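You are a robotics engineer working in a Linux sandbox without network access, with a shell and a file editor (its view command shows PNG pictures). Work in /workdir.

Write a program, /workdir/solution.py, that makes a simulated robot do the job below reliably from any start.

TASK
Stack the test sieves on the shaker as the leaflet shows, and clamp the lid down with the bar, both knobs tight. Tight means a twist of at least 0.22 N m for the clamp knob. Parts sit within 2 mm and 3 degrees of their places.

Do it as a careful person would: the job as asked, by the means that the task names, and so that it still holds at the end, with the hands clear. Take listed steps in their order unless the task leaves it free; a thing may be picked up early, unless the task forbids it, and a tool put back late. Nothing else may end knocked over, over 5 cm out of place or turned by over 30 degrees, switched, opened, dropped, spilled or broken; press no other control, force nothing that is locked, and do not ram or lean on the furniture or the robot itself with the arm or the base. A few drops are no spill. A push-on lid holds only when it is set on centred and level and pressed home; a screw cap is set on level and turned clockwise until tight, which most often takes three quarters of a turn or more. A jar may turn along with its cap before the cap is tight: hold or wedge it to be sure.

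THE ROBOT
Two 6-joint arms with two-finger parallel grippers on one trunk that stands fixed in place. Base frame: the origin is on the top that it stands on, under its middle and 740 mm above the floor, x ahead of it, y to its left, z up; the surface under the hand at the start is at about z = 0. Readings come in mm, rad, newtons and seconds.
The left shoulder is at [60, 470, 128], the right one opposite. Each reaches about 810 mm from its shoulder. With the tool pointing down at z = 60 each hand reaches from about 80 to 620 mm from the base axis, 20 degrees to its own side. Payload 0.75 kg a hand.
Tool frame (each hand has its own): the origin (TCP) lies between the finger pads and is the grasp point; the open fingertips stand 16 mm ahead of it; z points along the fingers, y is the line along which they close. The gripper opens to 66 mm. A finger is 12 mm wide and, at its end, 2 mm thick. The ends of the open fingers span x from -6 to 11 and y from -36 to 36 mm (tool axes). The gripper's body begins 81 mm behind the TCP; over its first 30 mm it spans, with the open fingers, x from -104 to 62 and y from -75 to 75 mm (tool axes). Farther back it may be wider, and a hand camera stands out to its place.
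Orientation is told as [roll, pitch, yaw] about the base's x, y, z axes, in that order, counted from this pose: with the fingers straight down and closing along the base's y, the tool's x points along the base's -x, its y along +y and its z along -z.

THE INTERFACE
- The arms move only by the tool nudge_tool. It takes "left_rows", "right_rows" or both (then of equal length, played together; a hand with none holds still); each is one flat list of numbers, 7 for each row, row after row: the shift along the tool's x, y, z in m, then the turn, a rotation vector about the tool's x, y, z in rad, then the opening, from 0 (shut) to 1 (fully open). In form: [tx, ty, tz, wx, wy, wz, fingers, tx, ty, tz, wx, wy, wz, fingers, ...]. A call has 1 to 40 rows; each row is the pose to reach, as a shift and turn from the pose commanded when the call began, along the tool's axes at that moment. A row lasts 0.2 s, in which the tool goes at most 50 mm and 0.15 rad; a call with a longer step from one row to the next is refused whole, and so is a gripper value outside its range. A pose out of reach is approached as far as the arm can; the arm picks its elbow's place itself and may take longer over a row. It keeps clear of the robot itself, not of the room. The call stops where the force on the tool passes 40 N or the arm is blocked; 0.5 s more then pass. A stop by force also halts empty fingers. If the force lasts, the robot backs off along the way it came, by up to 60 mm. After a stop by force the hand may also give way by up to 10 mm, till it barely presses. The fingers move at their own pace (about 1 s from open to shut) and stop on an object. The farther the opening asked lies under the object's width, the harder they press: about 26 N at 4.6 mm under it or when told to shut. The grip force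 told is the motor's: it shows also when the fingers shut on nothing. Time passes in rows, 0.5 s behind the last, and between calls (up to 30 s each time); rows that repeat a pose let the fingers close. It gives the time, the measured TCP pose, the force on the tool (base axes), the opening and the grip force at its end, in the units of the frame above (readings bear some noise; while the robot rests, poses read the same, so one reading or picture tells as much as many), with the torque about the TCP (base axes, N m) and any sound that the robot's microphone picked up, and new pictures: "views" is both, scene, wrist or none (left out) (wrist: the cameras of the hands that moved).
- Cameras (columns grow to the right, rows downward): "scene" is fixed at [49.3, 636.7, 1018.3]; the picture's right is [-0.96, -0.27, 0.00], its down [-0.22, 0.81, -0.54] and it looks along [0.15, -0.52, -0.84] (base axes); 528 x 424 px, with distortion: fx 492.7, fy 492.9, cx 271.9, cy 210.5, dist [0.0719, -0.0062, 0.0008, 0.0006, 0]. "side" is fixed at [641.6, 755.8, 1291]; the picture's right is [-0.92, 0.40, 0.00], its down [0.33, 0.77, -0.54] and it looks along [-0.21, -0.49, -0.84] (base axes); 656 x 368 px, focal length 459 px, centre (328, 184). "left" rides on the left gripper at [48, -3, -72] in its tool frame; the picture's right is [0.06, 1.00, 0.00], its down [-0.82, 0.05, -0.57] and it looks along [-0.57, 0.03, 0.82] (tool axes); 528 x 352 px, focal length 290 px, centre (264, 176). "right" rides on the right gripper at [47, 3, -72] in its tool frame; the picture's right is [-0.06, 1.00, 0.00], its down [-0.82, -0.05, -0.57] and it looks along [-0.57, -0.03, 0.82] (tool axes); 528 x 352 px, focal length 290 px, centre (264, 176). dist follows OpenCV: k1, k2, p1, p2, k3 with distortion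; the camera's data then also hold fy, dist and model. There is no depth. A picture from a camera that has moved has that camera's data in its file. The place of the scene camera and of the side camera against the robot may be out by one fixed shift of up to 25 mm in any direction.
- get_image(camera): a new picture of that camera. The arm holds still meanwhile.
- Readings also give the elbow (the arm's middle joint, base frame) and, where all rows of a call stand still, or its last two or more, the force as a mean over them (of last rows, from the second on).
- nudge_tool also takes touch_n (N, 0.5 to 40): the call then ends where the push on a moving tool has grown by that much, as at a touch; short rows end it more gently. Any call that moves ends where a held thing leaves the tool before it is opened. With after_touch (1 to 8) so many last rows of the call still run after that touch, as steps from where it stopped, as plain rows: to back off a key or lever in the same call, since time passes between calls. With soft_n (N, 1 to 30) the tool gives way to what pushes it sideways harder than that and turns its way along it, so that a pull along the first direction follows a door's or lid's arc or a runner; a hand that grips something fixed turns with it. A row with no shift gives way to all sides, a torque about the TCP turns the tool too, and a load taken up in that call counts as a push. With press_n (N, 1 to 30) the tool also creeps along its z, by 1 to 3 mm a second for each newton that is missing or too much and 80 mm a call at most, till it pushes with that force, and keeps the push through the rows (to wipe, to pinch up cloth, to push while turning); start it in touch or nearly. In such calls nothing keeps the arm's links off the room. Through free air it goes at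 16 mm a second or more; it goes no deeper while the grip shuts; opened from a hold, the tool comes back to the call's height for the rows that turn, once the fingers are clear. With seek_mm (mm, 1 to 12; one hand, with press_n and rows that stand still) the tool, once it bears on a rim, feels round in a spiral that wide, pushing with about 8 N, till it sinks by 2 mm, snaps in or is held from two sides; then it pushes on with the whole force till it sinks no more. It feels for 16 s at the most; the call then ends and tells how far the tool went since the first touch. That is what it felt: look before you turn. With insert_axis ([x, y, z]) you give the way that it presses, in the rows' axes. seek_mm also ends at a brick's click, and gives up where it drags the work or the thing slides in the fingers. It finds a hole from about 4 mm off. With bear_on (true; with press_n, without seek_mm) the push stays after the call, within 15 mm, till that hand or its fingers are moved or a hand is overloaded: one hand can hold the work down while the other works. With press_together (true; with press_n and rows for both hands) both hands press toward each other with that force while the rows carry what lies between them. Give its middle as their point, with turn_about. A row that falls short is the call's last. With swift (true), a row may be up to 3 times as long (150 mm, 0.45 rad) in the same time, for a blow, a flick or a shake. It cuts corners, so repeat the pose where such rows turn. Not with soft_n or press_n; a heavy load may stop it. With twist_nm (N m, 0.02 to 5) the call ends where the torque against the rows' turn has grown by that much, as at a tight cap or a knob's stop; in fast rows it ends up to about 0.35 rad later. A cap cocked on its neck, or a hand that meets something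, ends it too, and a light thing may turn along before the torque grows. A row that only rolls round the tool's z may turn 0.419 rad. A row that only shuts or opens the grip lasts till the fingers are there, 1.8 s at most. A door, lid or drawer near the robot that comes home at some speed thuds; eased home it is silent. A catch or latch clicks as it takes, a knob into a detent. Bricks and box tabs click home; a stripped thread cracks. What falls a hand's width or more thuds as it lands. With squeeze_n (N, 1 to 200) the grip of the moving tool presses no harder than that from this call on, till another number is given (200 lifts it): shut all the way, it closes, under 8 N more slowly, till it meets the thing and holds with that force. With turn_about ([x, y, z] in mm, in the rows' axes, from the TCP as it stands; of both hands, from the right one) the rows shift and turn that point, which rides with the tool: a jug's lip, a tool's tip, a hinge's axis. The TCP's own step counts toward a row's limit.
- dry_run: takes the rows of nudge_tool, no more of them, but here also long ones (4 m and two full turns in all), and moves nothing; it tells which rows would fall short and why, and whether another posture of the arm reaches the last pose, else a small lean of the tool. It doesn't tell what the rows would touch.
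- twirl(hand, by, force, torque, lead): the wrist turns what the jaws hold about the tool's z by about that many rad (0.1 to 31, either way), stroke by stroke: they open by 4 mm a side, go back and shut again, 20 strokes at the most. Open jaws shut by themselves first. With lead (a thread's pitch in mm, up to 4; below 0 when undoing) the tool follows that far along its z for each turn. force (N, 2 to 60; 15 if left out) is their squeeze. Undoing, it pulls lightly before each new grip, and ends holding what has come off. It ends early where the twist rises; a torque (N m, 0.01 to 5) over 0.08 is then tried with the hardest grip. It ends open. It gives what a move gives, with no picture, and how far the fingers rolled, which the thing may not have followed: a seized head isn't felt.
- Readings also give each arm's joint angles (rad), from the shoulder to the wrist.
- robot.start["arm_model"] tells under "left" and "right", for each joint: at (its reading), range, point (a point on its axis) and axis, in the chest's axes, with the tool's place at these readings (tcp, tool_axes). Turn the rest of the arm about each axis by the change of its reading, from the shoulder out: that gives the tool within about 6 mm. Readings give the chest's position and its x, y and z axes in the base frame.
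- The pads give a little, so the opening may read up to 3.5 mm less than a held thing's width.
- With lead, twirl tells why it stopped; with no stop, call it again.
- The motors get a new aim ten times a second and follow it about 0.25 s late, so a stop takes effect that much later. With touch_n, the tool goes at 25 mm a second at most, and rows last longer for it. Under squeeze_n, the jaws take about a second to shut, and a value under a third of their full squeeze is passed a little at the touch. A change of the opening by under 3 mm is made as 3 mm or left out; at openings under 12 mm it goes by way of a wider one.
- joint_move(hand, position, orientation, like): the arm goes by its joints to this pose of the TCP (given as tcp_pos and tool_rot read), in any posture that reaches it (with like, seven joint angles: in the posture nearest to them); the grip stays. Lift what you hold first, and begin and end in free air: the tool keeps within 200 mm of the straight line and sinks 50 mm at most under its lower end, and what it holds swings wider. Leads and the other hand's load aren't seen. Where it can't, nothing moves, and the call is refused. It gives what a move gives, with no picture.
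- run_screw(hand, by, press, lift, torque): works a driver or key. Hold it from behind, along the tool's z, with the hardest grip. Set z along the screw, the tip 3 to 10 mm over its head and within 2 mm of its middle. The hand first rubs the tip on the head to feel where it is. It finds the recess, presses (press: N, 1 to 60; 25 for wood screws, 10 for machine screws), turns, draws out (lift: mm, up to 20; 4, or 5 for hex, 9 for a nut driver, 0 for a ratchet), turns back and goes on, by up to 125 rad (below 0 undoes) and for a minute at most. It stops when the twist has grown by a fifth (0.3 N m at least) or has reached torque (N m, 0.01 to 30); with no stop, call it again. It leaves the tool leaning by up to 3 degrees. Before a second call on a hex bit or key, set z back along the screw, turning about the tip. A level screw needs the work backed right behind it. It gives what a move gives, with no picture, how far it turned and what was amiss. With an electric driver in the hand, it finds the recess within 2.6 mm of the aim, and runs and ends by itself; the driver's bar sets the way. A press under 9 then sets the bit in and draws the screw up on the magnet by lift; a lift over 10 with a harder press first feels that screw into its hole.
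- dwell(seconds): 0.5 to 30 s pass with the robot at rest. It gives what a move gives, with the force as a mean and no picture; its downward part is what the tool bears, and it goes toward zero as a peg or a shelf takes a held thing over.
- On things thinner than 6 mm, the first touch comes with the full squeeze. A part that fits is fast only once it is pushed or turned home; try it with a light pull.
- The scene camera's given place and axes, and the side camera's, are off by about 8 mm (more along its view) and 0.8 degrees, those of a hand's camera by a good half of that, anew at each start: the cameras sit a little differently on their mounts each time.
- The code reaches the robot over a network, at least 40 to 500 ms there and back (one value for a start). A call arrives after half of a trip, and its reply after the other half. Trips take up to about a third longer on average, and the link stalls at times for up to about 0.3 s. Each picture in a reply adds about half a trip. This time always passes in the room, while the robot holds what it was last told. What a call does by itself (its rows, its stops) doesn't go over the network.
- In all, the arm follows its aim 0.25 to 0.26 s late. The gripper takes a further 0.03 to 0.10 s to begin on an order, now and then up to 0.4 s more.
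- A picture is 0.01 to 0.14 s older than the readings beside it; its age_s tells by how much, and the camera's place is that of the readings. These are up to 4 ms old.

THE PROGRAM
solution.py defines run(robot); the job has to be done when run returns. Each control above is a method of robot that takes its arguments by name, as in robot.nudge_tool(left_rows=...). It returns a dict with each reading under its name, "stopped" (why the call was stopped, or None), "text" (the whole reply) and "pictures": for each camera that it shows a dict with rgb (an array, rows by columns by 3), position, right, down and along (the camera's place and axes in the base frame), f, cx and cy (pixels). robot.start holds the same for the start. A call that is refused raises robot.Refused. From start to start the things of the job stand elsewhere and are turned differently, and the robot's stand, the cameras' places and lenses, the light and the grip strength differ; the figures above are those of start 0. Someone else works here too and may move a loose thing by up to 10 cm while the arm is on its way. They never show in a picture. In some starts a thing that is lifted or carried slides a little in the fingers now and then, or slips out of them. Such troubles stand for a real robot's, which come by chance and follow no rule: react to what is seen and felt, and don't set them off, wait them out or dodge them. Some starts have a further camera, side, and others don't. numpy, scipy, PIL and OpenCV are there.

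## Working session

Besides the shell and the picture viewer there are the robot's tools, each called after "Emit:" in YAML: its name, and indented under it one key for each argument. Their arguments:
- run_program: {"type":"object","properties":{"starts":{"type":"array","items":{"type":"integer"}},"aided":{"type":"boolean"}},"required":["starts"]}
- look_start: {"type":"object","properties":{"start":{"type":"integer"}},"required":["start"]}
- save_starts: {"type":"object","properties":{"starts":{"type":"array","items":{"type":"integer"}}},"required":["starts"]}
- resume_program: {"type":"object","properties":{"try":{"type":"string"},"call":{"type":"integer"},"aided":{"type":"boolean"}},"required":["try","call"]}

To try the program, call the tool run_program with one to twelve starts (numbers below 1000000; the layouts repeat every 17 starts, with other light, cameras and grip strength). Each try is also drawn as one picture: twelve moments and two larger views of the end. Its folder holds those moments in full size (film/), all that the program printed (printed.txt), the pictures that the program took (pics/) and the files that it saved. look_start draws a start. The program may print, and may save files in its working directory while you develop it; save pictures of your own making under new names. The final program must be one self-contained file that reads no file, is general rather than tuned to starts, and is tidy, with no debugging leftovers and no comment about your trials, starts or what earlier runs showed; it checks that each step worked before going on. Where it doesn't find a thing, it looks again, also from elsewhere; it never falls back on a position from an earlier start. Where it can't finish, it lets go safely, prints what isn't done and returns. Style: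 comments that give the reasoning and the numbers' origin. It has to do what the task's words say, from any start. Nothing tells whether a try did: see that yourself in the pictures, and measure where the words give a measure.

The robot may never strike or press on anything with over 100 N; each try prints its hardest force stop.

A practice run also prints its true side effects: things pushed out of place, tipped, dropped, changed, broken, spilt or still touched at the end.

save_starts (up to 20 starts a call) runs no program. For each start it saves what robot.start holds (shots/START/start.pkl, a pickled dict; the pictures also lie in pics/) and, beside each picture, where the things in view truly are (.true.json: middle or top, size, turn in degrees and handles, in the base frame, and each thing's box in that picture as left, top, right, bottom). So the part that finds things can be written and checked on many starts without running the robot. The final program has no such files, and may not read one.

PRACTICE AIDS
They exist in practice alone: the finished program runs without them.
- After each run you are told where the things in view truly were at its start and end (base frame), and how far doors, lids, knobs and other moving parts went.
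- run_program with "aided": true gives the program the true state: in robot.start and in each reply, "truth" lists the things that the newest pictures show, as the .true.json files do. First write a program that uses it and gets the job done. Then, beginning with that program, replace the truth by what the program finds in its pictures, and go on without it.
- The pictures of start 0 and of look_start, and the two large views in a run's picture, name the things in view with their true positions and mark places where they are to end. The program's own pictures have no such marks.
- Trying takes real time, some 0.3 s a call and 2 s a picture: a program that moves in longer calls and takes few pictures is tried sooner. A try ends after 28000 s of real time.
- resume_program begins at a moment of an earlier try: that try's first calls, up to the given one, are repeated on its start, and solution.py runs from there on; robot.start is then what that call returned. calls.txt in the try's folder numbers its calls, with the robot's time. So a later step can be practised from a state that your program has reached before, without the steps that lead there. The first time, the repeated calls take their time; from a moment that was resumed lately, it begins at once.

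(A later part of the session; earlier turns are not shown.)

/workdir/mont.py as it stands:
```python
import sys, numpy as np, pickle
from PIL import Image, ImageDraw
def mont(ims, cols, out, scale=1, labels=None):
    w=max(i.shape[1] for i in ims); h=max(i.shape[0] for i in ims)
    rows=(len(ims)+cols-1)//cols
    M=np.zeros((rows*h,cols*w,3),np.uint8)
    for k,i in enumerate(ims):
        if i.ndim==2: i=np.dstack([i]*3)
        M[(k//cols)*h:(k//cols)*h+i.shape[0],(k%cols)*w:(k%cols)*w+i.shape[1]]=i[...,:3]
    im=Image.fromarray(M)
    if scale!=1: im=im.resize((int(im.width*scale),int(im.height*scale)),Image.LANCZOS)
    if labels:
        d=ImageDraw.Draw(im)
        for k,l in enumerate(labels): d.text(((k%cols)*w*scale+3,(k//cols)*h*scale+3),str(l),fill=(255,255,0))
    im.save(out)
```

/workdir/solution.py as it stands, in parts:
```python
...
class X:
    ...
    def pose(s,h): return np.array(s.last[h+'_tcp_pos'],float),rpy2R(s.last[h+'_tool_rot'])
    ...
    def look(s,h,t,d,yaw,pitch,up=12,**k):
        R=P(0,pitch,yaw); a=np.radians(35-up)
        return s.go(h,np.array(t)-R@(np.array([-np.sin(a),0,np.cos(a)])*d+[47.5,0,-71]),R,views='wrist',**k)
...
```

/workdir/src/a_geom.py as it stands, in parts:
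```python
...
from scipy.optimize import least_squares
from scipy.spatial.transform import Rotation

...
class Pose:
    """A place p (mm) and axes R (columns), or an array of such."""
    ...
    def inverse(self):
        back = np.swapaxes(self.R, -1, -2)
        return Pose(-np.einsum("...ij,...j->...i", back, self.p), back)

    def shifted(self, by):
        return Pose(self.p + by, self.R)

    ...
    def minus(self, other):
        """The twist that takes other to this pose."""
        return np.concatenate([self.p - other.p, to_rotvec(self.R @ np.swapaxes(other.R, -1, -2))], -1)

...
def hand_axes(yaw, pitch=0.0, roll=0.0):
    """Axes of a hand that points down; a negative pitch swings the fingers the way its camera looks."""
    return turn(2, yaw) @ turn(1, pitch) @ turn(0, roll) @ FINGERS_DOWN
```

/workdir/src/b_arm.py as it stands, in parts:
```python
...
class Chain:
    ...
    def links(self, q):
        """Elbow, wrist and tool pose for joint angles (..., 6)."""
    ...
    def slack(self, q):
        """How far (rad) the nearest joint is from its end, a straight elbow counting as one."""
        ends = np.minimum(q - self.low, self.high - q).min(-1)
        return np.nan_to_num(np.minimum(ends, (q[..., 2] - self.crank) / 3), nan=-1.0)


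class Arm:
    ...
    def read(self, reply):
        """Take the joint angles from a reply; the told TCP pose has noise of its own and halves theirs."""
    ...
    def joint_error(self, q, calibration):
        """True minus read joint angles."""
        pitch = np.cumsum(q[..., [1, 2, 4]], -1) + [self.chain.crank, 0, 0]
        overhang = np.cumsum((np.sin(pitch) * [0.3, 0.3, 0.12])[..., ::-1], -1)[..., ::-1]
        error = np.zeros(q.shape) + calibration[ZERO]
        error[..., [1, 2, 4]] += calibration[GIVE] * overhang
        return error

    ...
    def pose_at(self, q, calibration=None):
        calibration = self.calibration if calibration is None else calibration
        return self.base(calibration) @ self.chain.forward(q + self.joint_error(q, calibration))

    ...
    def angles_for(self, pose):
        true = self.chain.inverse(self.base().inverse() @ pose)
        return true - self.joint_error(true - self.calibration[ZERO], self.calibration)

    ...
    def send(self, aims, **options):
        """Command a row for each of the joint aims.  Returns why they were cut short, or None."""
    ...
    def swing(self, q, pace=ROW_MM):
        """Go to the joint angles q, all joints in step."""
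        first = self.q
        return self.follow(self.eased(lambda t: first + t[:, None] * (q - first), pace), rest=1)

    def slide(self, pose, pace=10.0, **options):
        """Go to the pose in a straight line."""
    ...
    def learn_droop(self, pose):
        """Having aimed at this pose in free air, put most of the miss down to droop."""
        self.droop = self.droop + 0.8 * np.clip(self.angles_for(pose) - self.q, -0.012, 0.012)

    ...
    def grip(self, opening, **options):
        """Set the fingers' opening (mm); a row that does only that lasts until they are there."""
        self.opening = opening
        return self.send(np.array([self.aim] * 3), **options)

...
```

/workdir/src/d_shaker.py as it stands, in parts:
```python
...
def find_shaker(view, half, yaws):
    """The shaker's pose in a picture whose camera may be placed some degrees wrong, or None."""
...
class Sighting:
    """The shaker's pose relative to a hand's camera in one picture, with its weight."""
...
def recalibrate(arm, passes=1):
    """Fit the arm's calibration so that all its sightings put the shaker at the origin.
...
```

View /workdir/start0/pics/000_side.png

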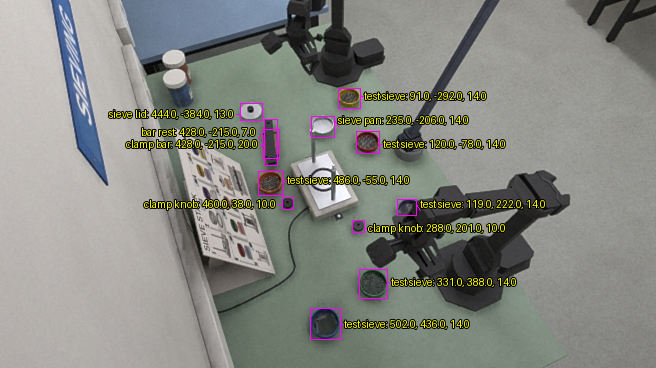

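```bash
cd /workdir && python3 -c "
import pickle
from mont import mont
L=pickle.load(open('runs/004_start0/log.pkl','rb'))
ims=[];lab=[]
for n,k,o in L[1:]:
    for h in ('left','right'):
        if h in o.get('pictures',{}): ims.append(o['pictures'][h]['rgb']);lab.append(n+h)
print(len(ims),lab)
mont(ims[:12],3,'tmp/a.png',1,lab[:12])
"; cat runs/005_start0/printed.txt | head -30
```

```text
23 ['nudge_tool:sleft', 'nudge_tool:sleft', 'nudge_tool:sleft', 'nudge_tool:sleft', 'nudge_tool:sleft', 'nudge_tool:sleft', 'nudge_tool:postleft', 'nudge_tool:postleft', 'nudge_tool:greenleft', 'nudge_tool:greenleft', 'nudge_tool:greenleft', 'nudge_tool:blueleft', 'nudge_tool:knobleft', 'nudge_tool:sright', 'nudge_tool:sright', 'nudge_tool:sright', 'nudge_tool:sright', 'nudge_tool:panright', 'nudge_tool:panright', 'nudge_tool:lidright', 'nudge_tool:lidright', 'nudge_tool:barright', 'nudge_tool:barright']
 right t 2.4 cmd [ 300. -400.  330.] err [ 4.2  0.7 -1.7] rot [ 0.115  0.516 -0.001] F [10.6, 5.1, 7.6] w 66.1 0.1 None []
 left t 4.1 cmd [300. 400. 330.] err [-1.9  0.8 -0.4] rot [ 0.115 -0.    -0.115] F [-8.0, 3.9, -10.1] w 66.1 0.0 None []
 left t 6.7 cmd [250. 200. 300.] err [-2.6  2.1 -1.6] rot [ 0.688  0.114 -0.115] F [-5.6, 9.6, -7.6] w 66.1 0.2 None []
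s left t 10.2 cmd [301.904 105.491 303.601] err [ 0.996 -0.691 -2.401] rot [ 0.513 -0.039  0.004] F [-10.5, 17.8, -13.9] w 66.1 0.0 None []
s left t 12.8 cmd [295.433  88.496 308.469] err [  2.267  -5.496 -15.069] rot [2.122 0.617 0.036] F [9.6, -16.5, 9.5] w 66.1 0.2 None []
s left t 17.0 cmd [197.825  96.679 277.452] err [  0.475  -3.579 -11.652] rot [2.257 0.157 0.077] F [4.2, -14.3, 7.1] w 66.1 0.1 None []
s left t 19.2 cmd [265.863  82.774 303.564] err [-1.763 -0.174 -3.064] rot [ 0.828 -0.54  -0.128] F [-10.5, 13.9, -12.1] w 66.1 0.1 None []
s left t 22.4 cmd [319.796 183.151 295.611] err [ 3.704 -5.651 -9.611] rot [1.165 0.791 0.172] F [11.3, -12.5, 6.9] w 66.1 0.2 None []
s left t 25.5 cmd [243.061 113.582 276.875] err [  2.639  -2.982 -11.675] rot [ 1.723  0.46  -0.015] F [8.9, -13.0, 7.7] w 66.1 0.1 None []
s left t 27.7 cmd [228.543 135.588 285.508] err [  2.357  -3.588 -10.108] rot [1.769 0.41  0.062] F [6.6, -12.3, 8.1] w 66.1 0.2 None []
 left t 29.1 cmd [228.543 135.588 305.508] err [ 0.357 -1.588 -9.008] rot [ 1.305  0.157 -0.065] F [-1.6, 4.8, -9.1] w 66.1 0.0 None []
s left t 30.6 cmd [228.543 135.588 285.508] err [  1.257  -3.888 -10.108] rot [ 1.72   0.288 -0.215] F [5.9, -12.5, 7.6] w 66.1 0.0 None []
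 left t 32.4 cmd [228.543 135.588 285.508] err [  1.157  -3.488 -10.308] rot [ 1.713  0.241 -0.183] F [6.9, -13.8, 8.4] w 66.1 0.1 None []
s left t 34.4 cmd [228.543 135.588 285.508] err [  1.057  -3.288 -10.008] rot [ 1.751  0.165 -0.198] F [2.0, -3.0, -3.1] w 66.1 0.1 None []
 left t 36.2 cmd [228.543 135.588 285.508] err [ 0.657 -3.488 -9.808] rot [ 1.693  0.271 -0.249] F [5.7, -10.1, 4.9] w 66.1 0.1 None []
s left t 38.1 cmd [228.543 135.588 285.508] err [ 0.557 -3.288 -9.608] rot [ 1.596  0.259 -0.05 ] F [2.1, -5.3, 1.7] w 66.1 0.0 None []
s left t 39.9 cmd [251.17   87.153 283.88 ] err [-1.27   0.347 -3.18 ] rot [ 0.827 -0.548 -0.577] F [-6.9, 14.9, -11.6] w 66.1 0.1 None []
s left t 44.0 cmd [378.121 142.052 277.654] err [-2.321  0.448 -2.154] rot [ 1.039  0.246 -0.14 ] F [-11.3, 10.7, -8.0] w 66.1 0.1 None []
s left t 47.2 cmd [279.273  40.558 288.984] err [ 1.427 -0.558 -3.284] rot [ 0.654 -0.115 -0.218] F [-6.5, 18.7, -11.9] w 66.1 0.0 None []
s left t 50.2 cmd [213.689  78.956 318.604] err [  2.111  -4.556 -13.904] rot [ 2.167  0.197 -0.242] F [7.5, -16.8, 12.2] w 66.1 0.1 None []
s left t 52.6 cmd [306.665 100.485 294.199] err [-1.265  0.015 -2.999] rot [ 0.951 -0.146 -0.083] F [-13.4, 16.5, -13.9] w 66.1 0.2 None []
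s left t 54.4 cmd [265.003  85.644 304.187] err [  3.597  -4.644 -13.587] rot [ 1.906  0.526 -0.269] F [10.9, -17.9, 11.4] w 66.1 0.1 None []
s left t 57.5 cmd [269.045 124.412 303.368] err [  1.955  -4.412 -11.768] rot [1.971 0.634 0.406] F [8.2, -14.5, 9.5] w 66.1 0.0 None []
 left t 58.9 cmd [269.045 124.412 323.368] err [-0.145 -1.212 -8.468] rot [1.26  0.226 0.326] F [-2.6, 7.8, -10.2] w 66.1 0.2 None []
s left t 60.4 cmd [269.045 124.412 303.368] err [  1.255  -4.112 -11.968] rot [2.097 0.524 0.017] F [8.1, -15.2, 8.1] w 66.1 0.0 None []
 left t 62.2 cmd [269.045 124.412 303.368] err [  1.555  -4.212 -11.168] rot [1.863 0.368 0.026] F [4.7, -10.0, 4.5] w 66.1 0.0 None []
s left t 64.1 cmd [269.045 124.412 303.368] err [  1.555  -4.112 -10.868] rot [ 1.884  0.329 -0.252] F [4.5, -5.7, 2.2] w 66.1 0.1 None []
 left t 66.0 cmd [269.045 124.412 303.368] err [  1.055  -4.212 -10.768] rot [ 1.713  0.399 -0.223] F [4.7, -9.8, 5.5] w 66.1 0.2 None []
s left t 67.9 cmd [269.045 124.412 303.368] err [  1.455  -4.012 -10.768] rot [1.655 0.315 0.092] F [5.4, -9.8, 3.8] w 66.1 0.1 None []
s left t 69.7 cmd [281.259 163.562 295.47 ] err [ 1.241 -4.262 -8.67 ] rot [ 1.916  0.382 -0.192] F [7.4, -12.9, 8.3] w 66.1 0.0 None []
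```

View /workdir/tmp/a.png

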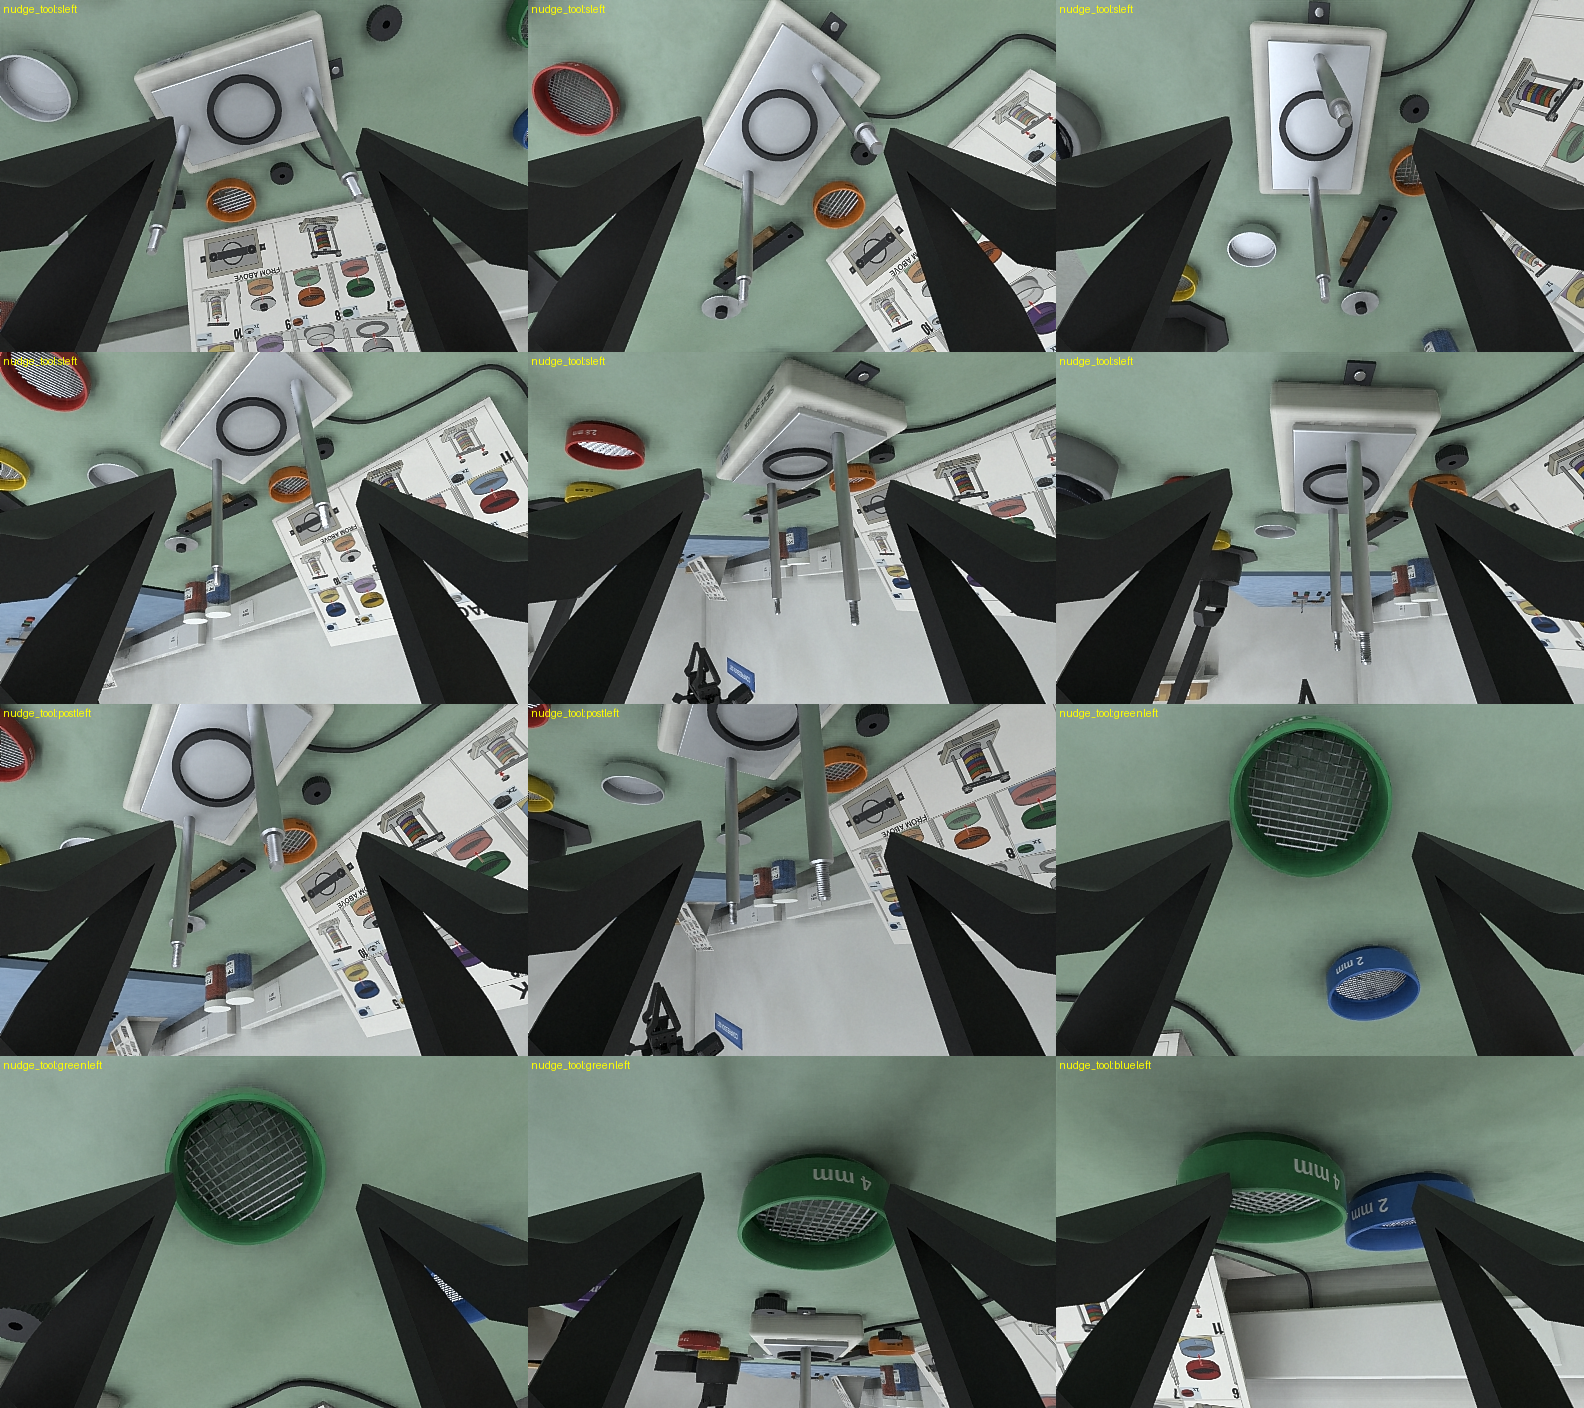

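```bash
cd /workdir && cat > src/e_room.py <<'EOF'


# ---------------------------------------------------------------- keeping clear

def prism(x, y, top, radius=0.0, half=(0.0, 0.0), yaw=0.0, low=-1e3):
    """An upright solid whose footprint is a rectangle grown by a radius."""
    return x, y, yaw, *half, radius, low, top


def gaps(points, solids):
    """How far each point (..., 3) is from the nearest solid."""
    px, py, pz = np.moveaxis(points.astype(np.float32), -1, 0)
    gap = np.full(pz.shape, 1e3, np.float32)
    for x, y, yaw, half_x, half_y, radius, low, top in np.float32(solids):
        dx, dy = px - x, py - y
        if half_x or half_y:
            cos, sin = np.cos(yaw), np.sin(yaw)
            dx, dy = np.maximum(np.abs(cos * dx + sin * dy) - half_x, 0), np.maximum(np.abs(cos * dy - sin * dx) - half_y, 0)
        aside, above = np.sqrt(dx * dx + dy * dy) - radius, np.maximum(pz - top, low - pz)
        gap = np.minimum(gap, np.where((aside > 0) & (above > 0), np.sqrt(aside * aside + above * above),
                                       np.maximum(aside, above)))
    return gap


BENCH = prism(0, 0, 0.0, radius=1e4)

# The hand as balls (x, y, z, radius) in tool axes.  A finger's y counts from its pad outward.
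FINGER_BALLS = np.array([[-2.5, 1, 12.5, 3.5], [7.5, 1, 12.5, 3.5], [2.5, 2, 2, 9], [2.5, 5, -14, 12], [2, 10, -32, 16],
                         [2, 14, -52, 20], [2, 22, -72, 22]])
BODY_BALLS = np.array([[-82, -8, -104, 24], [-82, 8, -104, 24], [-55, 0, -110, 24], [-25, 0, -110, 30], [10, 0, -110, 30],
                       [40, 0, -100, 24], [0, 35, -100, 22], [0, -35, -100, 22], [0, 0, -150, 38], [0, 0, -195, 40]])


def hand_balls(opening):
    finger = FINGER_BALLS + [0, opening / 2, 0, 0]
    return np.vstack([finger, finger * [1, -1, 1, 1], BODY_BALLS])


def arm_clearance(arm, q, solids, opening, load=None):
    """The least gap (mm) between the solids and the arm at joint angles (..., 6), with a load's balls in its hand."""
    q = np.nan_to_num(q)
    elbow, wrist, tool = arm.chain.links(q + arm.joint_error(q, arm.calibration))
    balls = hand_balls(opening) if load is None else np.vstack([hand_balls(opening), load])
    forearm = elbow[..., None, :] + np.linspace(0, 0.85, 6)[:, None] * (wrist - elbow)[..., None, :]
    centres = np.concatenate([tool(balls[:, :3]), forearm], -2)
    return (gaps(arm.base()(centres), solids) - np.r_[balls[:, 3], np.full(6, 40.0)]).min(-1)


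def find_route(arm, goal, solids, load=None, margin=18.0):
    """Joint-space corners of a free way to the joint angles goal, or None.

    A lazy roadmap: take the cheapest way through a cloud of poses, drop those of its legs that
    come too near something, and repeat.  With a load, height costs extra, to keep any fall short.
    """
    ends = np.array([arm.q, goal])
    end_poses = arm.pose_at(ends)
    end_gaps = arm_clearance(arm, ends, solids, arm.opening, load)

    def free(q):
        # The margin tapers off toward an end that itself lies closer to something.
        away = np.linalg.norm(arm.pose_at(q).p[:, None] - end_poses.p, axis=-1)
        needed = np.minimum(margin, (end_gaps - 1 + 0.25 * away).min(-1))
        return (arm_clearance(arm, q, solids, arm.opening, load) >= needed) & (arm.chain.slack(q) > min(0, arm.chain.slack(ends).min() - 1e-3))

    def leg_free(a, b):
        count = 3 + int((np.abs(b - a) @ [500, 500, 400, 200, 200, 100]) / 20)
        return free(np.linspace(a, b, count)).all()

    if load is None and leg_free(*ends):
        return [goal]
    random = np.random.default_rng(0)
    share = np.clip(random.uniform(-0.4, 1.4, (400, 1)), 0, 1)
    between = arm.pose_at(ends[0] + share * (ends[1] - ends[0]))
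    shift = random.normal(size=(400, 3)) * random.choice([40, 80, 140], (400, 1))
    shift[:, 2] = np.abs(shift[:, 2]) * random.choice([-1, 0, 1, 2], 400)
    cloud = arm.angles_for(between.shifted(shift))
    cloud = cloud[arm.chain.slack(cloud) > 0.05]
    nodes = np.vstack([ends, cloud[free(cloud)][:160]])
    places = arm.pose_at(nodes).p
    cost = np.linalg.norm(places[:, None] - places, axis=-1) + 30 * np.abs(nodes[:, None] - nodes)[..., 3:].max(-1)
    if load is not None:
        cost *= 1 + (places[:, None, 2] + places[:, 2]) / 120
    cost += 60  # every corner is a halt
    passed = set()
    for _ in range(600):
        before = dijkstra(cost, indices=0, return_predecessors=True)[1]
        way = [1]
        while before[way[0]] >= 0:
            way.insert(0, before[way[0]])
        if way[0] != 0:
            break
        for a, b in zip(way, way[1:]):
            if (a, b) not in passed and not leg_free(nodes[a], nodes[b]):
                cost[a, b] = cost[b, a] = np.inf
                break
            passed.add((a, b))
        else:
            return list(nodes[way[1:]])
    return None
EOF
sed -i 's/^from scipy.spatial.transform import Rotation/from scipy.sparse.csgraph import dijkstra\nfrom scipy.spatial.transform import Rotation/' src/a_geom.py
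cat > dev/harness.py <<'EOF'

# ---- development harness
import pickle, time, traceback
np.set_printoptions(precision=2, suppress=True, linewidth=220)
NOTES = []
SPY = None
def say(*a):
    a = [round(float(x), 2) if isinstance(x, (float, np.floating)) else x for x in a]
    print('[%d]' % (len(SPY.log) - 1 if SPY else 0), *a, file=open('say.txt', 'a'))
def note(tag, **k):
    NOTES.append((tag, len(SPY.log) - 1 if SPY else 0, k))
def tw(t): return np.r_[t[:3], np.degrees(t[3:])]
class Spy:
    def __init__(s, robot):
        global SPY
        s.robot = robot; s.start = robot.start; s.Refused = robot.Refused; s.log = [('start', {}, robot.start)]; SPY = s
    def __getattr__(s, name):
        def call(**k):
            o = getattr(s.robot, name)(**k)
            s.log.append((name, k, o))
            odd = [(a, b) for a, b in o.items() if 'reach' in a or 'sound' in a]
            if o.get('stopped') or odd: say('   !!', name, o.get('stopped'), odd)
            return o
        return call
    def save(s):
        L = []
        for n, k, o in s.log:
            o = dict(o)
            if o.get('pictures'):
                o['pictures'] = {c: dict(p, rgb=cv2.imencode('.png', np.asarray(p['rgb']))[1]) for c, p in o['pictures'].items()}
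            L.append((n, k, o))
        pickle.dump((L, NOTES), open('log.pkl', 'wb'))
_run = run
def run(robot):
    spy = Spy(robot); t = time.process_time()
    try:
        _run(spy)
    except Exception:
        say(traceback.format_exc()); print(traceback.format_exc()[-600:])
    finally:
        say('cpu', time.process_time() - t, 'time', spy.log[-1][2].get('time_s')); spy.save()
EOF
cat > build.py <<'EOF'
#!/usr/bin/env python3
"""build.py [final | dev | experiment.py]"""
import sys,glob,re
mode=sys.argv[1] if len(sys.argv)>1 else 'dev'
text=''.join(open(f).read() for f in sorted(glob.glob('/workdir/src/*.py')))
if mode=='final':
    text=''.join(l for l in text.splitlines(True) if not l.rstrip().endswith('#DBG'))
else:
    if mode!='dev': text+='\n\n'+open(mode).read()
    text+=open('/workdir/dev/harness.py').read()
compile(text,'solution.py','exec')
open('/workdir/solution.py','w').write(text); print(mode,len(text.splitlines()),'lines')
EOF
chmod +x build.py
cat > dev/lib.py <<'EOF'
import sys,glob,pickle,time,json,os; sys.path.insert(0,'/workdir')
from mont import mont
for _f in sorted(glob.glob('/workdir/src/*.py')): exec(compile(open(_f).read(),_f,'exec'))
np.set_printoptions(precision=2,suppress=True,linewidth=220)
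def say(*a): pass
def note(*a,**k): pass
def tw(t): return np.r_[t[:3], np.degrees(t[3:])]
def load(run):
    f=sorted(glob.glob(f'/workdir/runs/{run}*/log.pkl'))[0] if not os.path.exists(f'/workdir/runs/{run}/log.pkl') else f'/workdir/runs/{run}/log.pkl'
    L,N=pickle.load(open(f,'rb'))
    for n,k,o in L:
        for c,p in (o.get('pictures') or {}).items(): p['rgb']=cv2.imdecode(p['rgb'],cv2.IMREAD_UNCHANGED)
    return L,N
class Rb:
    def __init__(s,start): s.start=start
EOF
cat > dev/e1.py <<'EOF'
def aimed_poses(target, yaws, pitches, rolls, distances, row=-0.2):
    yaw, pitch, roll, d = (g.ravel() for g in np.meshgrid(yaws, pitches, rolls, distances))
    R = hand_axes(yaw, pitch, roll)
    a = np.radians(35) + row
    return Pose(target - np.einsum("nij,nj->ni", R, d[:, None] * [-np.sin(a), 0, np.cos(a)] + [47.5, 0, -71]), R)

SH = [BENCH, prism(0, 0, 50, half=BODY_HALF), prism(0, POST_Y, STUD_TOP, 8), prism(0, -POST_Y, STUD_TOP, 8), prism(450, 0, 280, half=(280, 900))]
def go(arm, q, solids=SH):
    way = find_route(arm, q, solids)
    for c in way: arm.swing(c)

def calibrate(arm, other):
    s = arm.chain.sign
    arm.calibration[12:14] = [-320, 0]
    arm.swing(arm.chain.inverse(Pose([230, -170 * s, 320], hand_axes(s * 1.0, -0.17))))
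    v = arm.look(); f = find_shaker(v, 220, np.radians([-30, -20, -10, 0, 10, 20, 30]))
    say(arm.name, 'first', f.pose.p, f.share)
    arm.calibration[12:14] -= f.pose.p[:2]
    arm.sightings.append(Sighting(v, Fit(f.pose.shifted(-f.pose.p * [1, 1, 0]), f.information, 0, 1, 0))); recalibrate(arm)
    P = aimed_poses(np.array([0, 0, 90.]), np.radians(np.arange(-180, 180, 15)), np.radians([-40, -25, -10, 5, 20]), np.radians([-20, 0, 20]), [230, 280, 330])
    for k in range(7):
        q = arm.angles_for(P)
        ok = (arm.chain.slack(q) > 0.1) & (arm_clearance(arm, q, SH, 66) > 45) & (P.p[:, 2] > 150) & (np.abs(q[:, 3]) < 1.2) & (q[:, 4] > 0.4)
        q = q[ok]; done = np.array([x.view.q for x in arm.sightings])
        far = np.linalg.norm((q[:, None] - done) * [2, 2, 1.5, 1, 1.5, 0.5], axis=-1).min(1)
        goal = q[far.argmax()]
        go(arm, goal); v = arm.look(); f = find_shaker(v, 80, [0, -.1, .1])
        say(arm.name, ok.sum(), goal, 'err', np.degrees(arm.q - goal), None if f is None else tw(f.pose.minus(Pose())))
        if f: arm.sightings.append(Sighting(v, f)); recalibrate(arm)
    recalibrate(arm, 3)
    say(arm.name, 'cal', np.degrees(arm.calibration[ZERO]), arm.calibration[6:9], np.degrees(arm.calibration[9:12]), arm.calibration[12:15], np.degrees(arm.calibration[15:]))
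    note('cal', name=arm.name, c=arm.calibration.copy())
    go(arm, HOME)
HOME = np.array([0, -0.335, 1.585, 0, 1.9, 0])
def run(robot):
    L, R = Arm(robot, 'left'), Arm(robot, 'right')
    for a in (L, R): a.swing(HOME)
    calibrate(L, R); calibrate(R, L)
    # settle tests
    for a in (L, R):
        s = a.chain.sign
        for p, yaw, pitch in (([-60, -220 * s, 120], 0.5 * s, 0), ([-50, -20 * s, 280], 1.2 * s, -0.4), ([100, -350 * s, 100], 0, 0)):
            P = Pose(p, hand_axes(yaw, pitch)); q = a.angles_for(P)
            if a.chain.slack(q) < 0.05: say('skip'); continue
            go(a, q); say(a.name, 'swing', tw(a.pose.minus(P)))
            for dz in (0, 0, 0, 0, -15, -15, -15, -25, -25):
                T = P.shifted([0, 0, dz]); a.slide(T); say('   slide', dz, tw(a.pose.minus(T)), np.degrees(a.q - a.angles_for(T)), 'droop', np.degrees(a.droop)); a.learn_droop(T)
        go(a, HOME)
    # photos of the left hand
    base = L.base()
    TL = Pose([-60, 170, 300], hand_axes(-1.0))
    go(L, L.angles_for(TL))
    Pr = aimed_poses(TL.p + [0, 0, 70], [np.radians(85)], [np.radians(-67)], [0], [290])[0]
    go(R, R.angles_for(Pr))
    q0 = L.q.copy()
    for w in (66, 0):
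        L.grip(w)
        for ang in np.radians([-150, -120, -90, -60, -30, 0, 30, 60, 90, 120, 150])[::1 if w else -1]:
            q = q0.copy(); q[5] = ang; L.swing(q); v = R.look()
            note('photo', ql=L.q.copy(), qr=R.q.copy(), w=L.width)
EOF
./build.py dev/e1.py
```

```text
dev/e1.py 850 lines
```

Emit:
run_program:
  starts: [0]

```text
start 0: the program ran to its end; ended at 187 s after 70 calls; force stops 0; side effects: none; picture: runs/008_start0/film.png
truly, at the start (base frame, mm): sieve pan middle [235.0, -206.0, 14.0], turned 29.0 degrees; test sieve middle [119.0, 222.0, 14.0], turned -82.0 degrees; test sieve middle [91.0, -292.0, 14.0], turned -44.0 degrees; test sieve middle [502.0, 436.0, 14.0], turned 64.0 degrees; test sieve middle [120.0, -78.0, 14.0], turned 91.0 degrees; test sieve middle [331.0, 388.0, 14.0], turned 166.0 degrees; test sieve middle [486.0, -55.0, 14.0], turned -175.0 degrees; sieve lid middle [444.0, -384.0, 13.0], turned -140.0 degrees; clamp bar middle [428.0, -215.0, 20.0], turned -105.0 degrees; clamp knob middle [460.0, 38.0, 10.0], turned 22.0 degrees; clamp knob middle [288.0, 201.0, 10.0], turned -38.0 degrees; bar rest middle [428.0, -215.0, 7.0], turned -105.0 degrees
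truly, at the end (base frame, mm): sieve pan middle [235.0, -206.0, 14.0], turned 29.0 degrees; test sieve middle [119.0, 222.0, 14.0], turned -82.0 degrees; test sieve middle [91.0, -292.0, 14.0], turned -44.0 degrees; test sieve middle [502.0, 436.0, 14.0], turned 64.0 degrees; test sieve middle [120.0, -78.0, 14.0], turned 91.0 degrees; test sieve middle [331.0, 388.0, 14.0], turned 166.0 degrees; test sieve middle [486.0, -55.0, 14.0], turned -175.0 degrees; sieve lid middle [444.0, -384.0, 13.0], turned -140.0 degrees; clamp bar middle [428.0, -215.0, 20.0], turned -105.0 degrees; clamp knob middle [460.0, 38.0, 10.0], turned 22.0 degrees; clamp knob middle [288.0, 201.0, 10.0], turned -38.0 degrees; bar rest middle [428.0, -215.0, 7.0], turned -105.0 degrees; leaflet middle [662.0, 28.0, 133.0], turned -93.0 degrees
Traceback (most recent call last):
  File "solution.py", line 846, in run
    _run(spy)
    ~~~~^^^^^
  File "solution.py", line 794, in run
    go(a, q); say(a.name, 'swing', tw(a.pose.minus(P)))
    ~~^^^^^^
  File "solution.py", line 759, in go
    for c in way: arm.swing(c)
             ^^^
TypeError: 'NoneType' object is not iterable
```

```bash
cd /workdir && cat runs/008_start0/say.txt
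```

```text
[4] left first [-17.05   7.07  -0.37] 0.97
[6] left 133 [ 0.37 -0.37  2.22  0.86  0.92 -1.66] err [ 0.07  0.49 -0.33 -0.77 -0.06 -0.08] [-4.24 -5.14 -2.86 -0.56 -0.36 -0.09]
[8] left 133 [ 1.21 -0.41  2.33 -0.48  0.58  0.44] err [ 0.27  0.42  0.08 -0.89  0.53  0.36] [-2.6  -1.11  3.26  0.48  0.36 -0.17]
[11] left 131 [0.72 0.47 0.81 0.52 1.62 2.86] err [ 0.16  0.88  0.01 -0.79  0.1   0.21] [-2.34 -1.13 -1.56 -0.35  0.3  -0.21]
[15] left 133 [ 0.73  0.64  0.5   0.42  1.81 -2.81] err [ 0.36  1.94 -2.18 -0.78  1.27  0.46] [-0.87  0.18 -0.01 -0.02  0.27  0.18]
[17] left 134 [ 1.23  0.61  0.71 -0.26  1.95  0.09] err [ 0.34  1.67 -0.02 -0.58  0.46  0.12] [ 1.42  0.28  0.92  0.22  0.29 -0.08]
[20] left 132 [ 0.79  0.17  1.27  0.34  1.28 -2.93] err [ 0.35  1.22 -0.2  -1.04  0.12  0.5 ] [ 0.02 -0.05 -0.84 -0.09  0.07  0.07]
[24] left 132 [ 1.15  0.15  1.45 -0.13  1.09  2.87] err [ 0.4   1.24  0.12 -0.81  0.15  0.4 ] [ 0.54 -0.71  1.39 -0.42  0.2  -0.14]
[24] left cal [ 0.    0.73 -0.67 -4.76  0.27 -0.23] [ 3.85 -1.24 -4.03] [-0.09 -0.07  0.01] [-340.95  -22.2    -2.53] [ 0.26 -0.36 -1.42 -0.07  0.21  0.23]
[28] right first [21.2  24.71 10.08] 0.92
[31] right 93 [ 0.87  0.68  0.58  0.27  1.65 -2.75] err [-0.02  0.58 -0.29 -0.13  0.23  0.3 ] [-5.32  1.19 -5.15 -0.25  0.5   0.04]
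[34] right 96 [1.06 0.58 0.54 0.06 1.65 2.91] err [ 0.13  1.4  -0.76 -0.29  0.51 -0.01] [ 2.08 -1.69 -1.62 -0.35 -0.12  0.14]
[37] right 95 [ 0.95 -0.49  2.31  0.13  0.54 -0.59] err [ 0.05 -0.2   0.01 -0.32 -0.04  0.24] [-0.98 -3.41 -0.95 -0.73 -0.16 -0.04]
[39] right 94 [ 0.42  0.01  1.84  0.77  1.25 -1.27] err [-0.29  0.11  0.37  0.34  0.18 -0.37] [-0.64  2.91 -1.6   1.25  0.04  0.07]
[42] right 94 [ 1.18  0.24  1.33 -0.11  1.06  2.56] err [ 0.26  0.38  0.22 -0.6   0.25  0.47] [ 0.17  0.33  0.48  0.02 -0.02 -0.02]
[44] right 95 [0.86 0.41 0.74 0.35 1.9  0.49] err [-0.06  0.41  0.06 -0.09 -0.03  0.48] [ 0.04  0.65  0.28  0.12 -0.05  0.06]
[47] right 94 [ 1.04  0.18  1.1  -0.13  1.36 -2.18] err [ 0.27  0.72 -0.05 -0.31  0.07  0.06] [ 0.26  0.26 -0.69 -0.09 -0.11 -0.06]
[47] right cal [ 0.    0.14 -0.11  1.97  1.4  -0.08] [-0.44  0.51 -1.22] [-0.01  0.44 -0.  ] [-317.78  -20.64   -0.85] [-0.11 -0.18 -0.63  0.05 -0.03  0.08]
[50] left swing [ 1.09  0.73 -2.35  0.71 -0.12 -0.11]
[51]    slide 0 [ 1.38  0.92 -2.39  0.59 -0.01 -0.08] [-0.03  0.5  -0.06 -0.44 -0.01  0.05] droop [0. 0. 0. 0. 0. 0.]
[52]    slide 0 [ 0.09  0.16 -1.    0.16  0.12 -0.06] [-0.02  0.19 -0.   -0.02  0.02 -0.07] droop [ 0.03 -0.4   0.04  0.35  0.01 -0.04]
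[53]    slide 0 [-0.12  0.39 -0.93  0.15  0.11 -0.06] [-0.02  0.12  0.06 -0.02  0.01 -0.07] droop [ 0.04 -0.55  0.05  0.37 -0.    0.02]
[54]    slide 0 [-0.18  0.02 -0.81  0.06  0.05  0.51] [ 0.03  0.08  0.07 -0.01 -0.08  0.54] droop [ 0.06 -0.64  0.    0.39 -0.01  0.08]
[55]    slide -15 [-0.94 -1.02  1.59 -0.07 -0.12 -0.44] [ 0.28 -0.19 -0.12 -0.04  0.18 -0.14] droop [ 0.03 -0.71 -0.06  0.4   0.06 -0.35]
[56]    slide -15 [ 1.23  0.26 -0.03 -0.15 -0.02  0.34] [-0.26  0.05 -0.04  0.1  -0.12  0.04] droop [-0.19 -0.56  0.04  0.44 -0.09 -0.24]
[57]    slide -15 [-1.01 -0.11 -0.29  0.28 -0.08 -0.08] [ 0.31  0.01  0.05 -0.27  0.09  0.35] droop [ 0.01 -0.59  0.07  0.36  0.01 -0.27]
[58]    slide -25 [ 1.14  0.7   0.52  0.09 -0.01 -0.26] [-0.2   0.04 -0.16 -0.08  0.18 -0.42] droop [-0.23 -0.6   0.03  0.57 -0.06 -0.55]
[59]    slide -25 [-0.56 -0.63 -0.7  -0.1   0.    0.05] [ 0.11  0.03  0.11  0.08 -0.22  0.12] droop [-0.07 -0.63  0.15  0.64 -0.2  -0.21]
[61] left swing [-2.19  0.25 -4.18  0.68  0.24 -0.62]
[62]    slide 0 [ 0.22  0.83 -2.49  0.54  0.02  0.09] [ 0.05  0.13  0.16 -0.29  0.18  0.1 ] droop [-0.16 -0.65  0.06  0.57 -0.03 -0.31]
[63]    slide 0 [-0.19 -0.72 -1.19  0.08 -0.02 -0.35] [ 0.03  0.13  0.04  0.07 -0.09 -0.34] droop [-0.2  -0.76 -0.07  0.8  -0.18 -0.39]
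[64]    slide 0 [-0.07  0.08 -0.83  0.16  0.22  0.26] [-0.    0.12 -0.06  0.01  0.18  0.29] droop [-0.22 -0.86 -0.1   0.74 -0.1  -0.12]
[65]    slide 0 [ 0.62 -0.1   0.03  0.08 -0.29 -0.21] [ 0.02  0.04 -0.06 -0.2  -0.04 -0.24] droop [-0.22 -0.96 -0.05  0.73 -0.24 -0.35]
[66]    slide -15 [ 0.29 -0.65 -1.68  0.29  0.19 -0.  ] [-0.    0.35 -0.24  0.03  0.23  0.01] droop [-0.24 -1.   -0.01  0.89 -0.21 -0.16]
[67]    slide -15 [ 0.05 -0.8  -0.84 -0.    0.24  0.31] [ 0.01  0.2  -0.12  0.07  0.02  0.35] droop [-0.24 -1.28  0.18  0.87 -0.4  -0.17]
[68]    slide -15 [-0.21  0.05  0.07 -0.02 -0.08 -0.34] [-0.01 -0.06  0.08  0.08 -0.06 -0.38] droop [-0.25 -1.43  0.28  0.81 -0.41 -0.45]
[69]    slide -25 [-0.36  0.8   0.07 -0.17 -0.14 -0.18] [-0.03 -0.32  0.46  0.05 -0.35 -0.24] droop [-0.24 -1.39  0.22  0.75 -0.36 -0.15]
[70]    slide -25 [-0.58  1.    0.14 -0.04 -0.08  0.34] [ 0.09 -0.3   0.39 -0.22 -0.19  0.43] droop [-0.22 -1.13 -0.15  0.71 -0.08  0.04]
[70] Traceback (most recent call last):
  File "solution.py", line 846, in run
    _run(spy)
    ~~~~^^^^^
  File "solution.py", line 794, in run
    go(a, q); say(a.name, 'swing', tw(a.pose.minus(P)))
    ~~^^^^^^
  File "solution.py", line 759, in go
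    for c in way: arm.swing(c)
             ^^^
TypeError: 'NoneType' object is not iterable

[70] cpu 4.18 time 187.0
```

```bash
cd /workdir && cat dev/x3.py dev/fr1.py; python3 dev/fr1.py 2>&1 | head -70
```

```text
def run(robot):
    x=X(robot)
    try:
        for h,p,R in (('right',[200,-60,150],P(0,0,100)),('left',[300,300,100],P(0,0,-20))):
            x.go(h,np.array(p)+[0,0,150],R); x.go(h,p,R)
            q0=ik(h,np.array(p,float),R)
            for j,st in enumerate((.12,.25,.15,.12,.12,.12)):
                for k in list(range(1,8))+list(range(6,-8,-1))+list(range(-6,1)):
                    q=q0.copy(); q[j]+=np.radians(st*k)
                    x.go(h,*fk(h,q),hold=1,tag='j%d'%j)
            for k in range(4): x.call('dwell','dw',seconds=3)
            for n in range(3):
                for sg in (1,-1):
                    x.go(h,*fk(h,q0+sg*.03),tag='pre')
                    x.go(h,*fk(h,q0),tag='back',hold=2*n)
                    x.call('dwell','dw',seconds=1)
                    x.call('dwell','dw',seconds=5)
    finally:
        x.save()
exec(open('dev/cal1.py').read().split('for run in')[0])
for run in ('005_start0','005_start14'):
  L=pickle.load(open(f'runs/{run}/log.pkl','rb'))
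  for h in ('left','right'):
    E=[]
    for n,k,o in L[1:]:
        if h not in o.get('pictures',{}): continue
        q=q6(o,h); p,R=fk(h,q); P=np.array(o[h+'_tcp_pos']); Q=rpy2R(o[h+'_tool_rot']); pc,C=campose(o['pictures'][h])
        s=SG[h]; el=np.array([60,-470*s,128.])+Rz(s*q[0])@Ry(q[1])@[59.55,0,300]
        mp,mC=MOUNT[h]; Rc=C@mC.T; Pc=pc-Rc@mp
        qc=ik(h,Pc,Rc); elc=np.array([60,-470*s,128.])+Rz(s*qc[0])@Ry(qc[1])@[59.55,0,300]
        E.append(np.r_[R.T@(pc-p),rv(R.T@Rc)*1e3,Q.T@(pc-P),rv(Q.T@Rc)*1e3,P-p,rv(Q@R.T)*1e3,o[h+'_elbow']-el,o[h+'_elbow']-elc])
    E=np.array(E)
    for i,nm in enumerate(('cam-joints','cam-tcp','tcp-joints','elbow-j,elbow-cam')): print(run,h,nm,E[:,6*i:6*i+6].mean(0).round(2),E[:,6*i:6*i+6].std(0).round(2))
005_start0 left cam-joints [ 47.17  -2.77 -71.88   0.19  -1.08  -0.81] [0.2  0.29 0.31 0.77 1.23 0.75]
005_start0 left cam-tcp [ 47.22  -2.75 -71.97   0.06  -0.67  -0.04] [0.19 0.21 0.12 0.62 0.74 0.63]
005_start0 left tcp-joints [ 0.06 -0.07 -0.08 -0.43  0.07  0.85] [0.31 0.21 0.34 1.19 1.02 1.08]
005_start0 left elbow-j,elbow-cam [-0.03 -0.02  0.09 -0.28  0.22  0.26] [0.35 0.28 0.24 0.38 0.29 0.28]
005_start0 right cam-joints [ 47.99   2.24 -70.67  -0.1   -1.25   0.89] [0.6  0.45 0.28 0.72 0.79 0.69]
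005_start0 right cam-tcp [ 48.02   2.25 -70.74  -0.27  -0.61  -0.34] [0.47 0.49 0.19 0.61 0.58 0.6 ]
005_start0 right tcp-joints [ 0.18  0.03 -0.01  0.45 -0.14 -1.23] [0.23 0.21 0.27 1.03 0.92 0.9 ]
005_start0 right elbow-j,elbow-cam [-0.01  0.11  0.06  0.23  1.03 -0.52] [0.32 0.33 0.31 0.33 0.39 0.41]
005_start14 left cam-joints [ 47.74  -3.05 -72.16  -1.56  -1.75  -1.43] [0.26 0.33 0.3  0.76 1.06 0.95]
005_start14 left cam-tcp [ 47.8   -3.02 -72.18  -1.51  -0.95  -0.54] [0.21 0.27 0.13 0.59 1.18 0.56]
005_start14 left tcp-joints [ 0.06 -0.09  0.03 -0.77 -0.16  0.88] [0.26 0.2  0.31 1.13 0.83 0.99]
005_start14 left elbow-j,elbow-cam [ 0.03  0.03  0.14  0.41 -0.48 -0.17] [0.32 0.28 0.35 0.28 0.33 0.56]
005_start14 right cam-joints [ 47.22   3.7  -70.25   1.16  -2.1   -0.15] [0.76 0.32 0.29 1.1  1.02 0.77]
005_start14 right cam-tcp [ 47.27   3.69 -70.19   1.25  -1.19  -0.91] [0.73 0.35 0.21 0.84 0.85 0.54]
005_start14 right tcp-joints [ 0.04  0.04  0.11  0.78 -0.29 -0.76] [0.25 0.23 0.27 1.06 1.08 0.77]
005_start14 right elbow-j,elbow-cam [ 0.03 -0.08  0.03  0.5  -0.51  0.18] [0.31 0.32 0.37 0.39 0.62 0.55]
```

```bash
cd /workdir && python3 - <<'EOF'
exec(open('dev/lib.py').read())
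L,N=load('008')
s=open('dev/e1.py').read()
head=s.split('def run(robot)')[0]
cal={k['name']:k['c'].round(6).tolist() for t,i,k in N if t=='cal'}
open('dev/e_common.py','w').write(head+'CAL0=%r\n'%cal)
open('dev/e2.py','w').write(head+'CAL0=%r\n'%cal+'''
def run(robot):
    L, R = Arm(robot, 'left'), Arm(robot, 'right')
    for a in (L, R): a.swing(HOME); a.calibration = np.array(CAL0[a.name]); a.sightings=[0]*5
    a = L
    P = Pose([-120, 150, 150], hand_axes(-1.0, -0.1)); go(a, a.angles_for(P)); q0 = a.aim.copy()
    for kick in (0, 1):
        for j in (0, 2, 5):
            for k in list(range(1, 8)) + list(range(6, -8, -1)) + list(range(-6, 1)):
                q = q0.copy(); q[j] += np.radians(0.08 * k)
                a.send(np.array([q + np.radians([0, -0.5 * kick, 0, 0, 0, 0]), q, q]))
                note('step', kick=kick, j=j, k=k, q=a.q.copy(), aim=q, F=np.r_[a.reply['left_force'], a.reply['left_ft_torque']])
    base = L.base()
    TL = Pose([-60, 170, 300], hand_axes(-1.0))
    go(L, L.angles_for(TL))
    Pr = aimed_poses(TL.p + [0, 0, 70], [np.radians(85)], [np.radians(-67)], [0], [290])[0]
    go(R, R.angles_for(Pr))
    q0 = L.q.copy()
    for w in (66, 0):
        L.grip(w)
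        for ang in np.radians([-150, -120, -90, -60, -30, 0, 30, 60, 90, 120, 150])[::1 if w else -1]:
            q = q0.copy(); q[5] = ang; L.swing(q); v = R.look()
            note('photo', ql=L.q.copy(), qr=R.q.copy(), w=L.width)
''')
EOF
./build.py dev/e2.py
```

```text
dev/e2.py 848 lines
```

Emit:
run_program:
  starts: [0]

```text
start 0: the program ran to its end; ended at 304 s after 219 calls; force stops 0; side effects: none; picture: runs/009_start0/film.png
truly, at the start (base frame, mm): sieve pan middle [235.0, -206.0, 14.0], turned 29.0 degrees; test sieve middle [119.0, 222.0, 14.0], turned -82.0 degrees; test sieve middle [91.0, -292.0, 14.0], turned -44.0 degrees; test sieve middle [502.0, 436.0, 14.0], turned 64.0 degrees; test sieve middle [120.0, -78.0, 14.0], turned 91.0 degrees; test sieve middle [331.0, 388.0, 14.0], turned 166.0 degrees; test sieve middle [486.0, -55.0, 14.0], turned -175.0 degrees; sieve lid middle [444.0, -384.0, 13.0], turned -140.0 degrees; clamp bar middle [428.0, -215.0, 20.0], turned -105.0 degrees; clamp knob middle [460.0, 38.0, 10.0], turned 22.0 degrees; clamp knob middle [288.0, 201.0, 10.0], turned -38.0 degrees; bar rest middle [428.0, -215.0, 7.0], turned -105.0 degrees
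truly, at the end (base frame, mm): sieve pan middle [235.0, -206.0, 14.0], turned 29.0 degrees; test sieve middle [119.0, 222.0, 14.0], turned -82.0 degrees; test sieve middle [91.0, -292.0, 14.0], turned -44.0 degrees; test sieve middle [502.0, 436.0, 14.0], turned 64.0 degrees; test sieve middle [120.0, -78.0, 14.0], turned 91.0 degrees; test sieve middle [331.0, 388.0, 14.0], turned 166.0 degrees; test sieve middle [486.0, -55.0, 14.0], turned -175.0 degrees; sieve lid middle [444.0, -384.0, 13.0], turned -140.0 degrees; clamp bar middle [428.0, -215.0, 20.0], turned -105.0 degrees; clamp knob middle [460.0, 38.0, 10.0], turned 22.0 degrees; clamp knob middle [288.0, 201.0, 10.0], turned -38.0 degrees
```

```bash
cd /workdir && cat runs/009_start0/say.txt; python3 - <<'EOF'
exec(open('dev/lib.py').read())
L,N=load('009')
for kick in (0,1):
    for j in (0,2,5):
        S=[k for t,i,k in N if t=='step' and k['kick']==kick and k['j']==j]
        print(kick,j,' '.join('%d'%round(100*np.degrees(s['q'][j]-s['aim'][j])+8*s['k']) for s in S))
print(' '.join('%d'%(8*s['k']) for s in S))
ims=[L[i][2]['pictures']['right']['rgb'] for t,i,k in N if t=='photo']
mont([i[::-1,::-1] for i in ims[2:11:1]]+[i[::-1,::-1] for i in ims[13:20:3]],3,'tmp/a.png')
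EOF
```

```text
[219] cpu 0.69 time None
0 0 -14 -6 6 22 24 34 35 40 43 43 43 43 17 16 17 16 16 6 -5 -32 -36 -36 -36 -36 -35 -33 -35 -34
0 2 27 27 27 25 27 34 37 44 46 47 39 38 34 27 25 18 16 5 -2 -4 -12 -15 -17 -22 -22 -16 -12 -12
0 5 24 24 26 47 54 54 54 54 55 54 54 54 54 50 50 51 51 47 -7 -14 -14 -10 -10 -10 -11 -12 -12 16
1 0 15 43 44 53 53 57 57 58 55 55 42 43 43 28 24 4 -8 -15 -21 -31 -36 -45 -38 -24 -12 4 4 4
1 2 9 10 12 23 45 50 49 50 51 50 46 40 36 37 29 28 26 9 8 -1 -22 -24 -25 -24 -24 -21 -15 -13
1 5 55 55 48 48 48 48 65 76 94 94 45 36 36 26 26 26 26 9 9 10 10 10 10 8 8 8 8 8
8 16 24 32 40 48 56 48 40 32 24 16 8 0 -8 -16 -24 -32 -40 -48 -56 -48 -40 -32 -24 -16 -8 0
```

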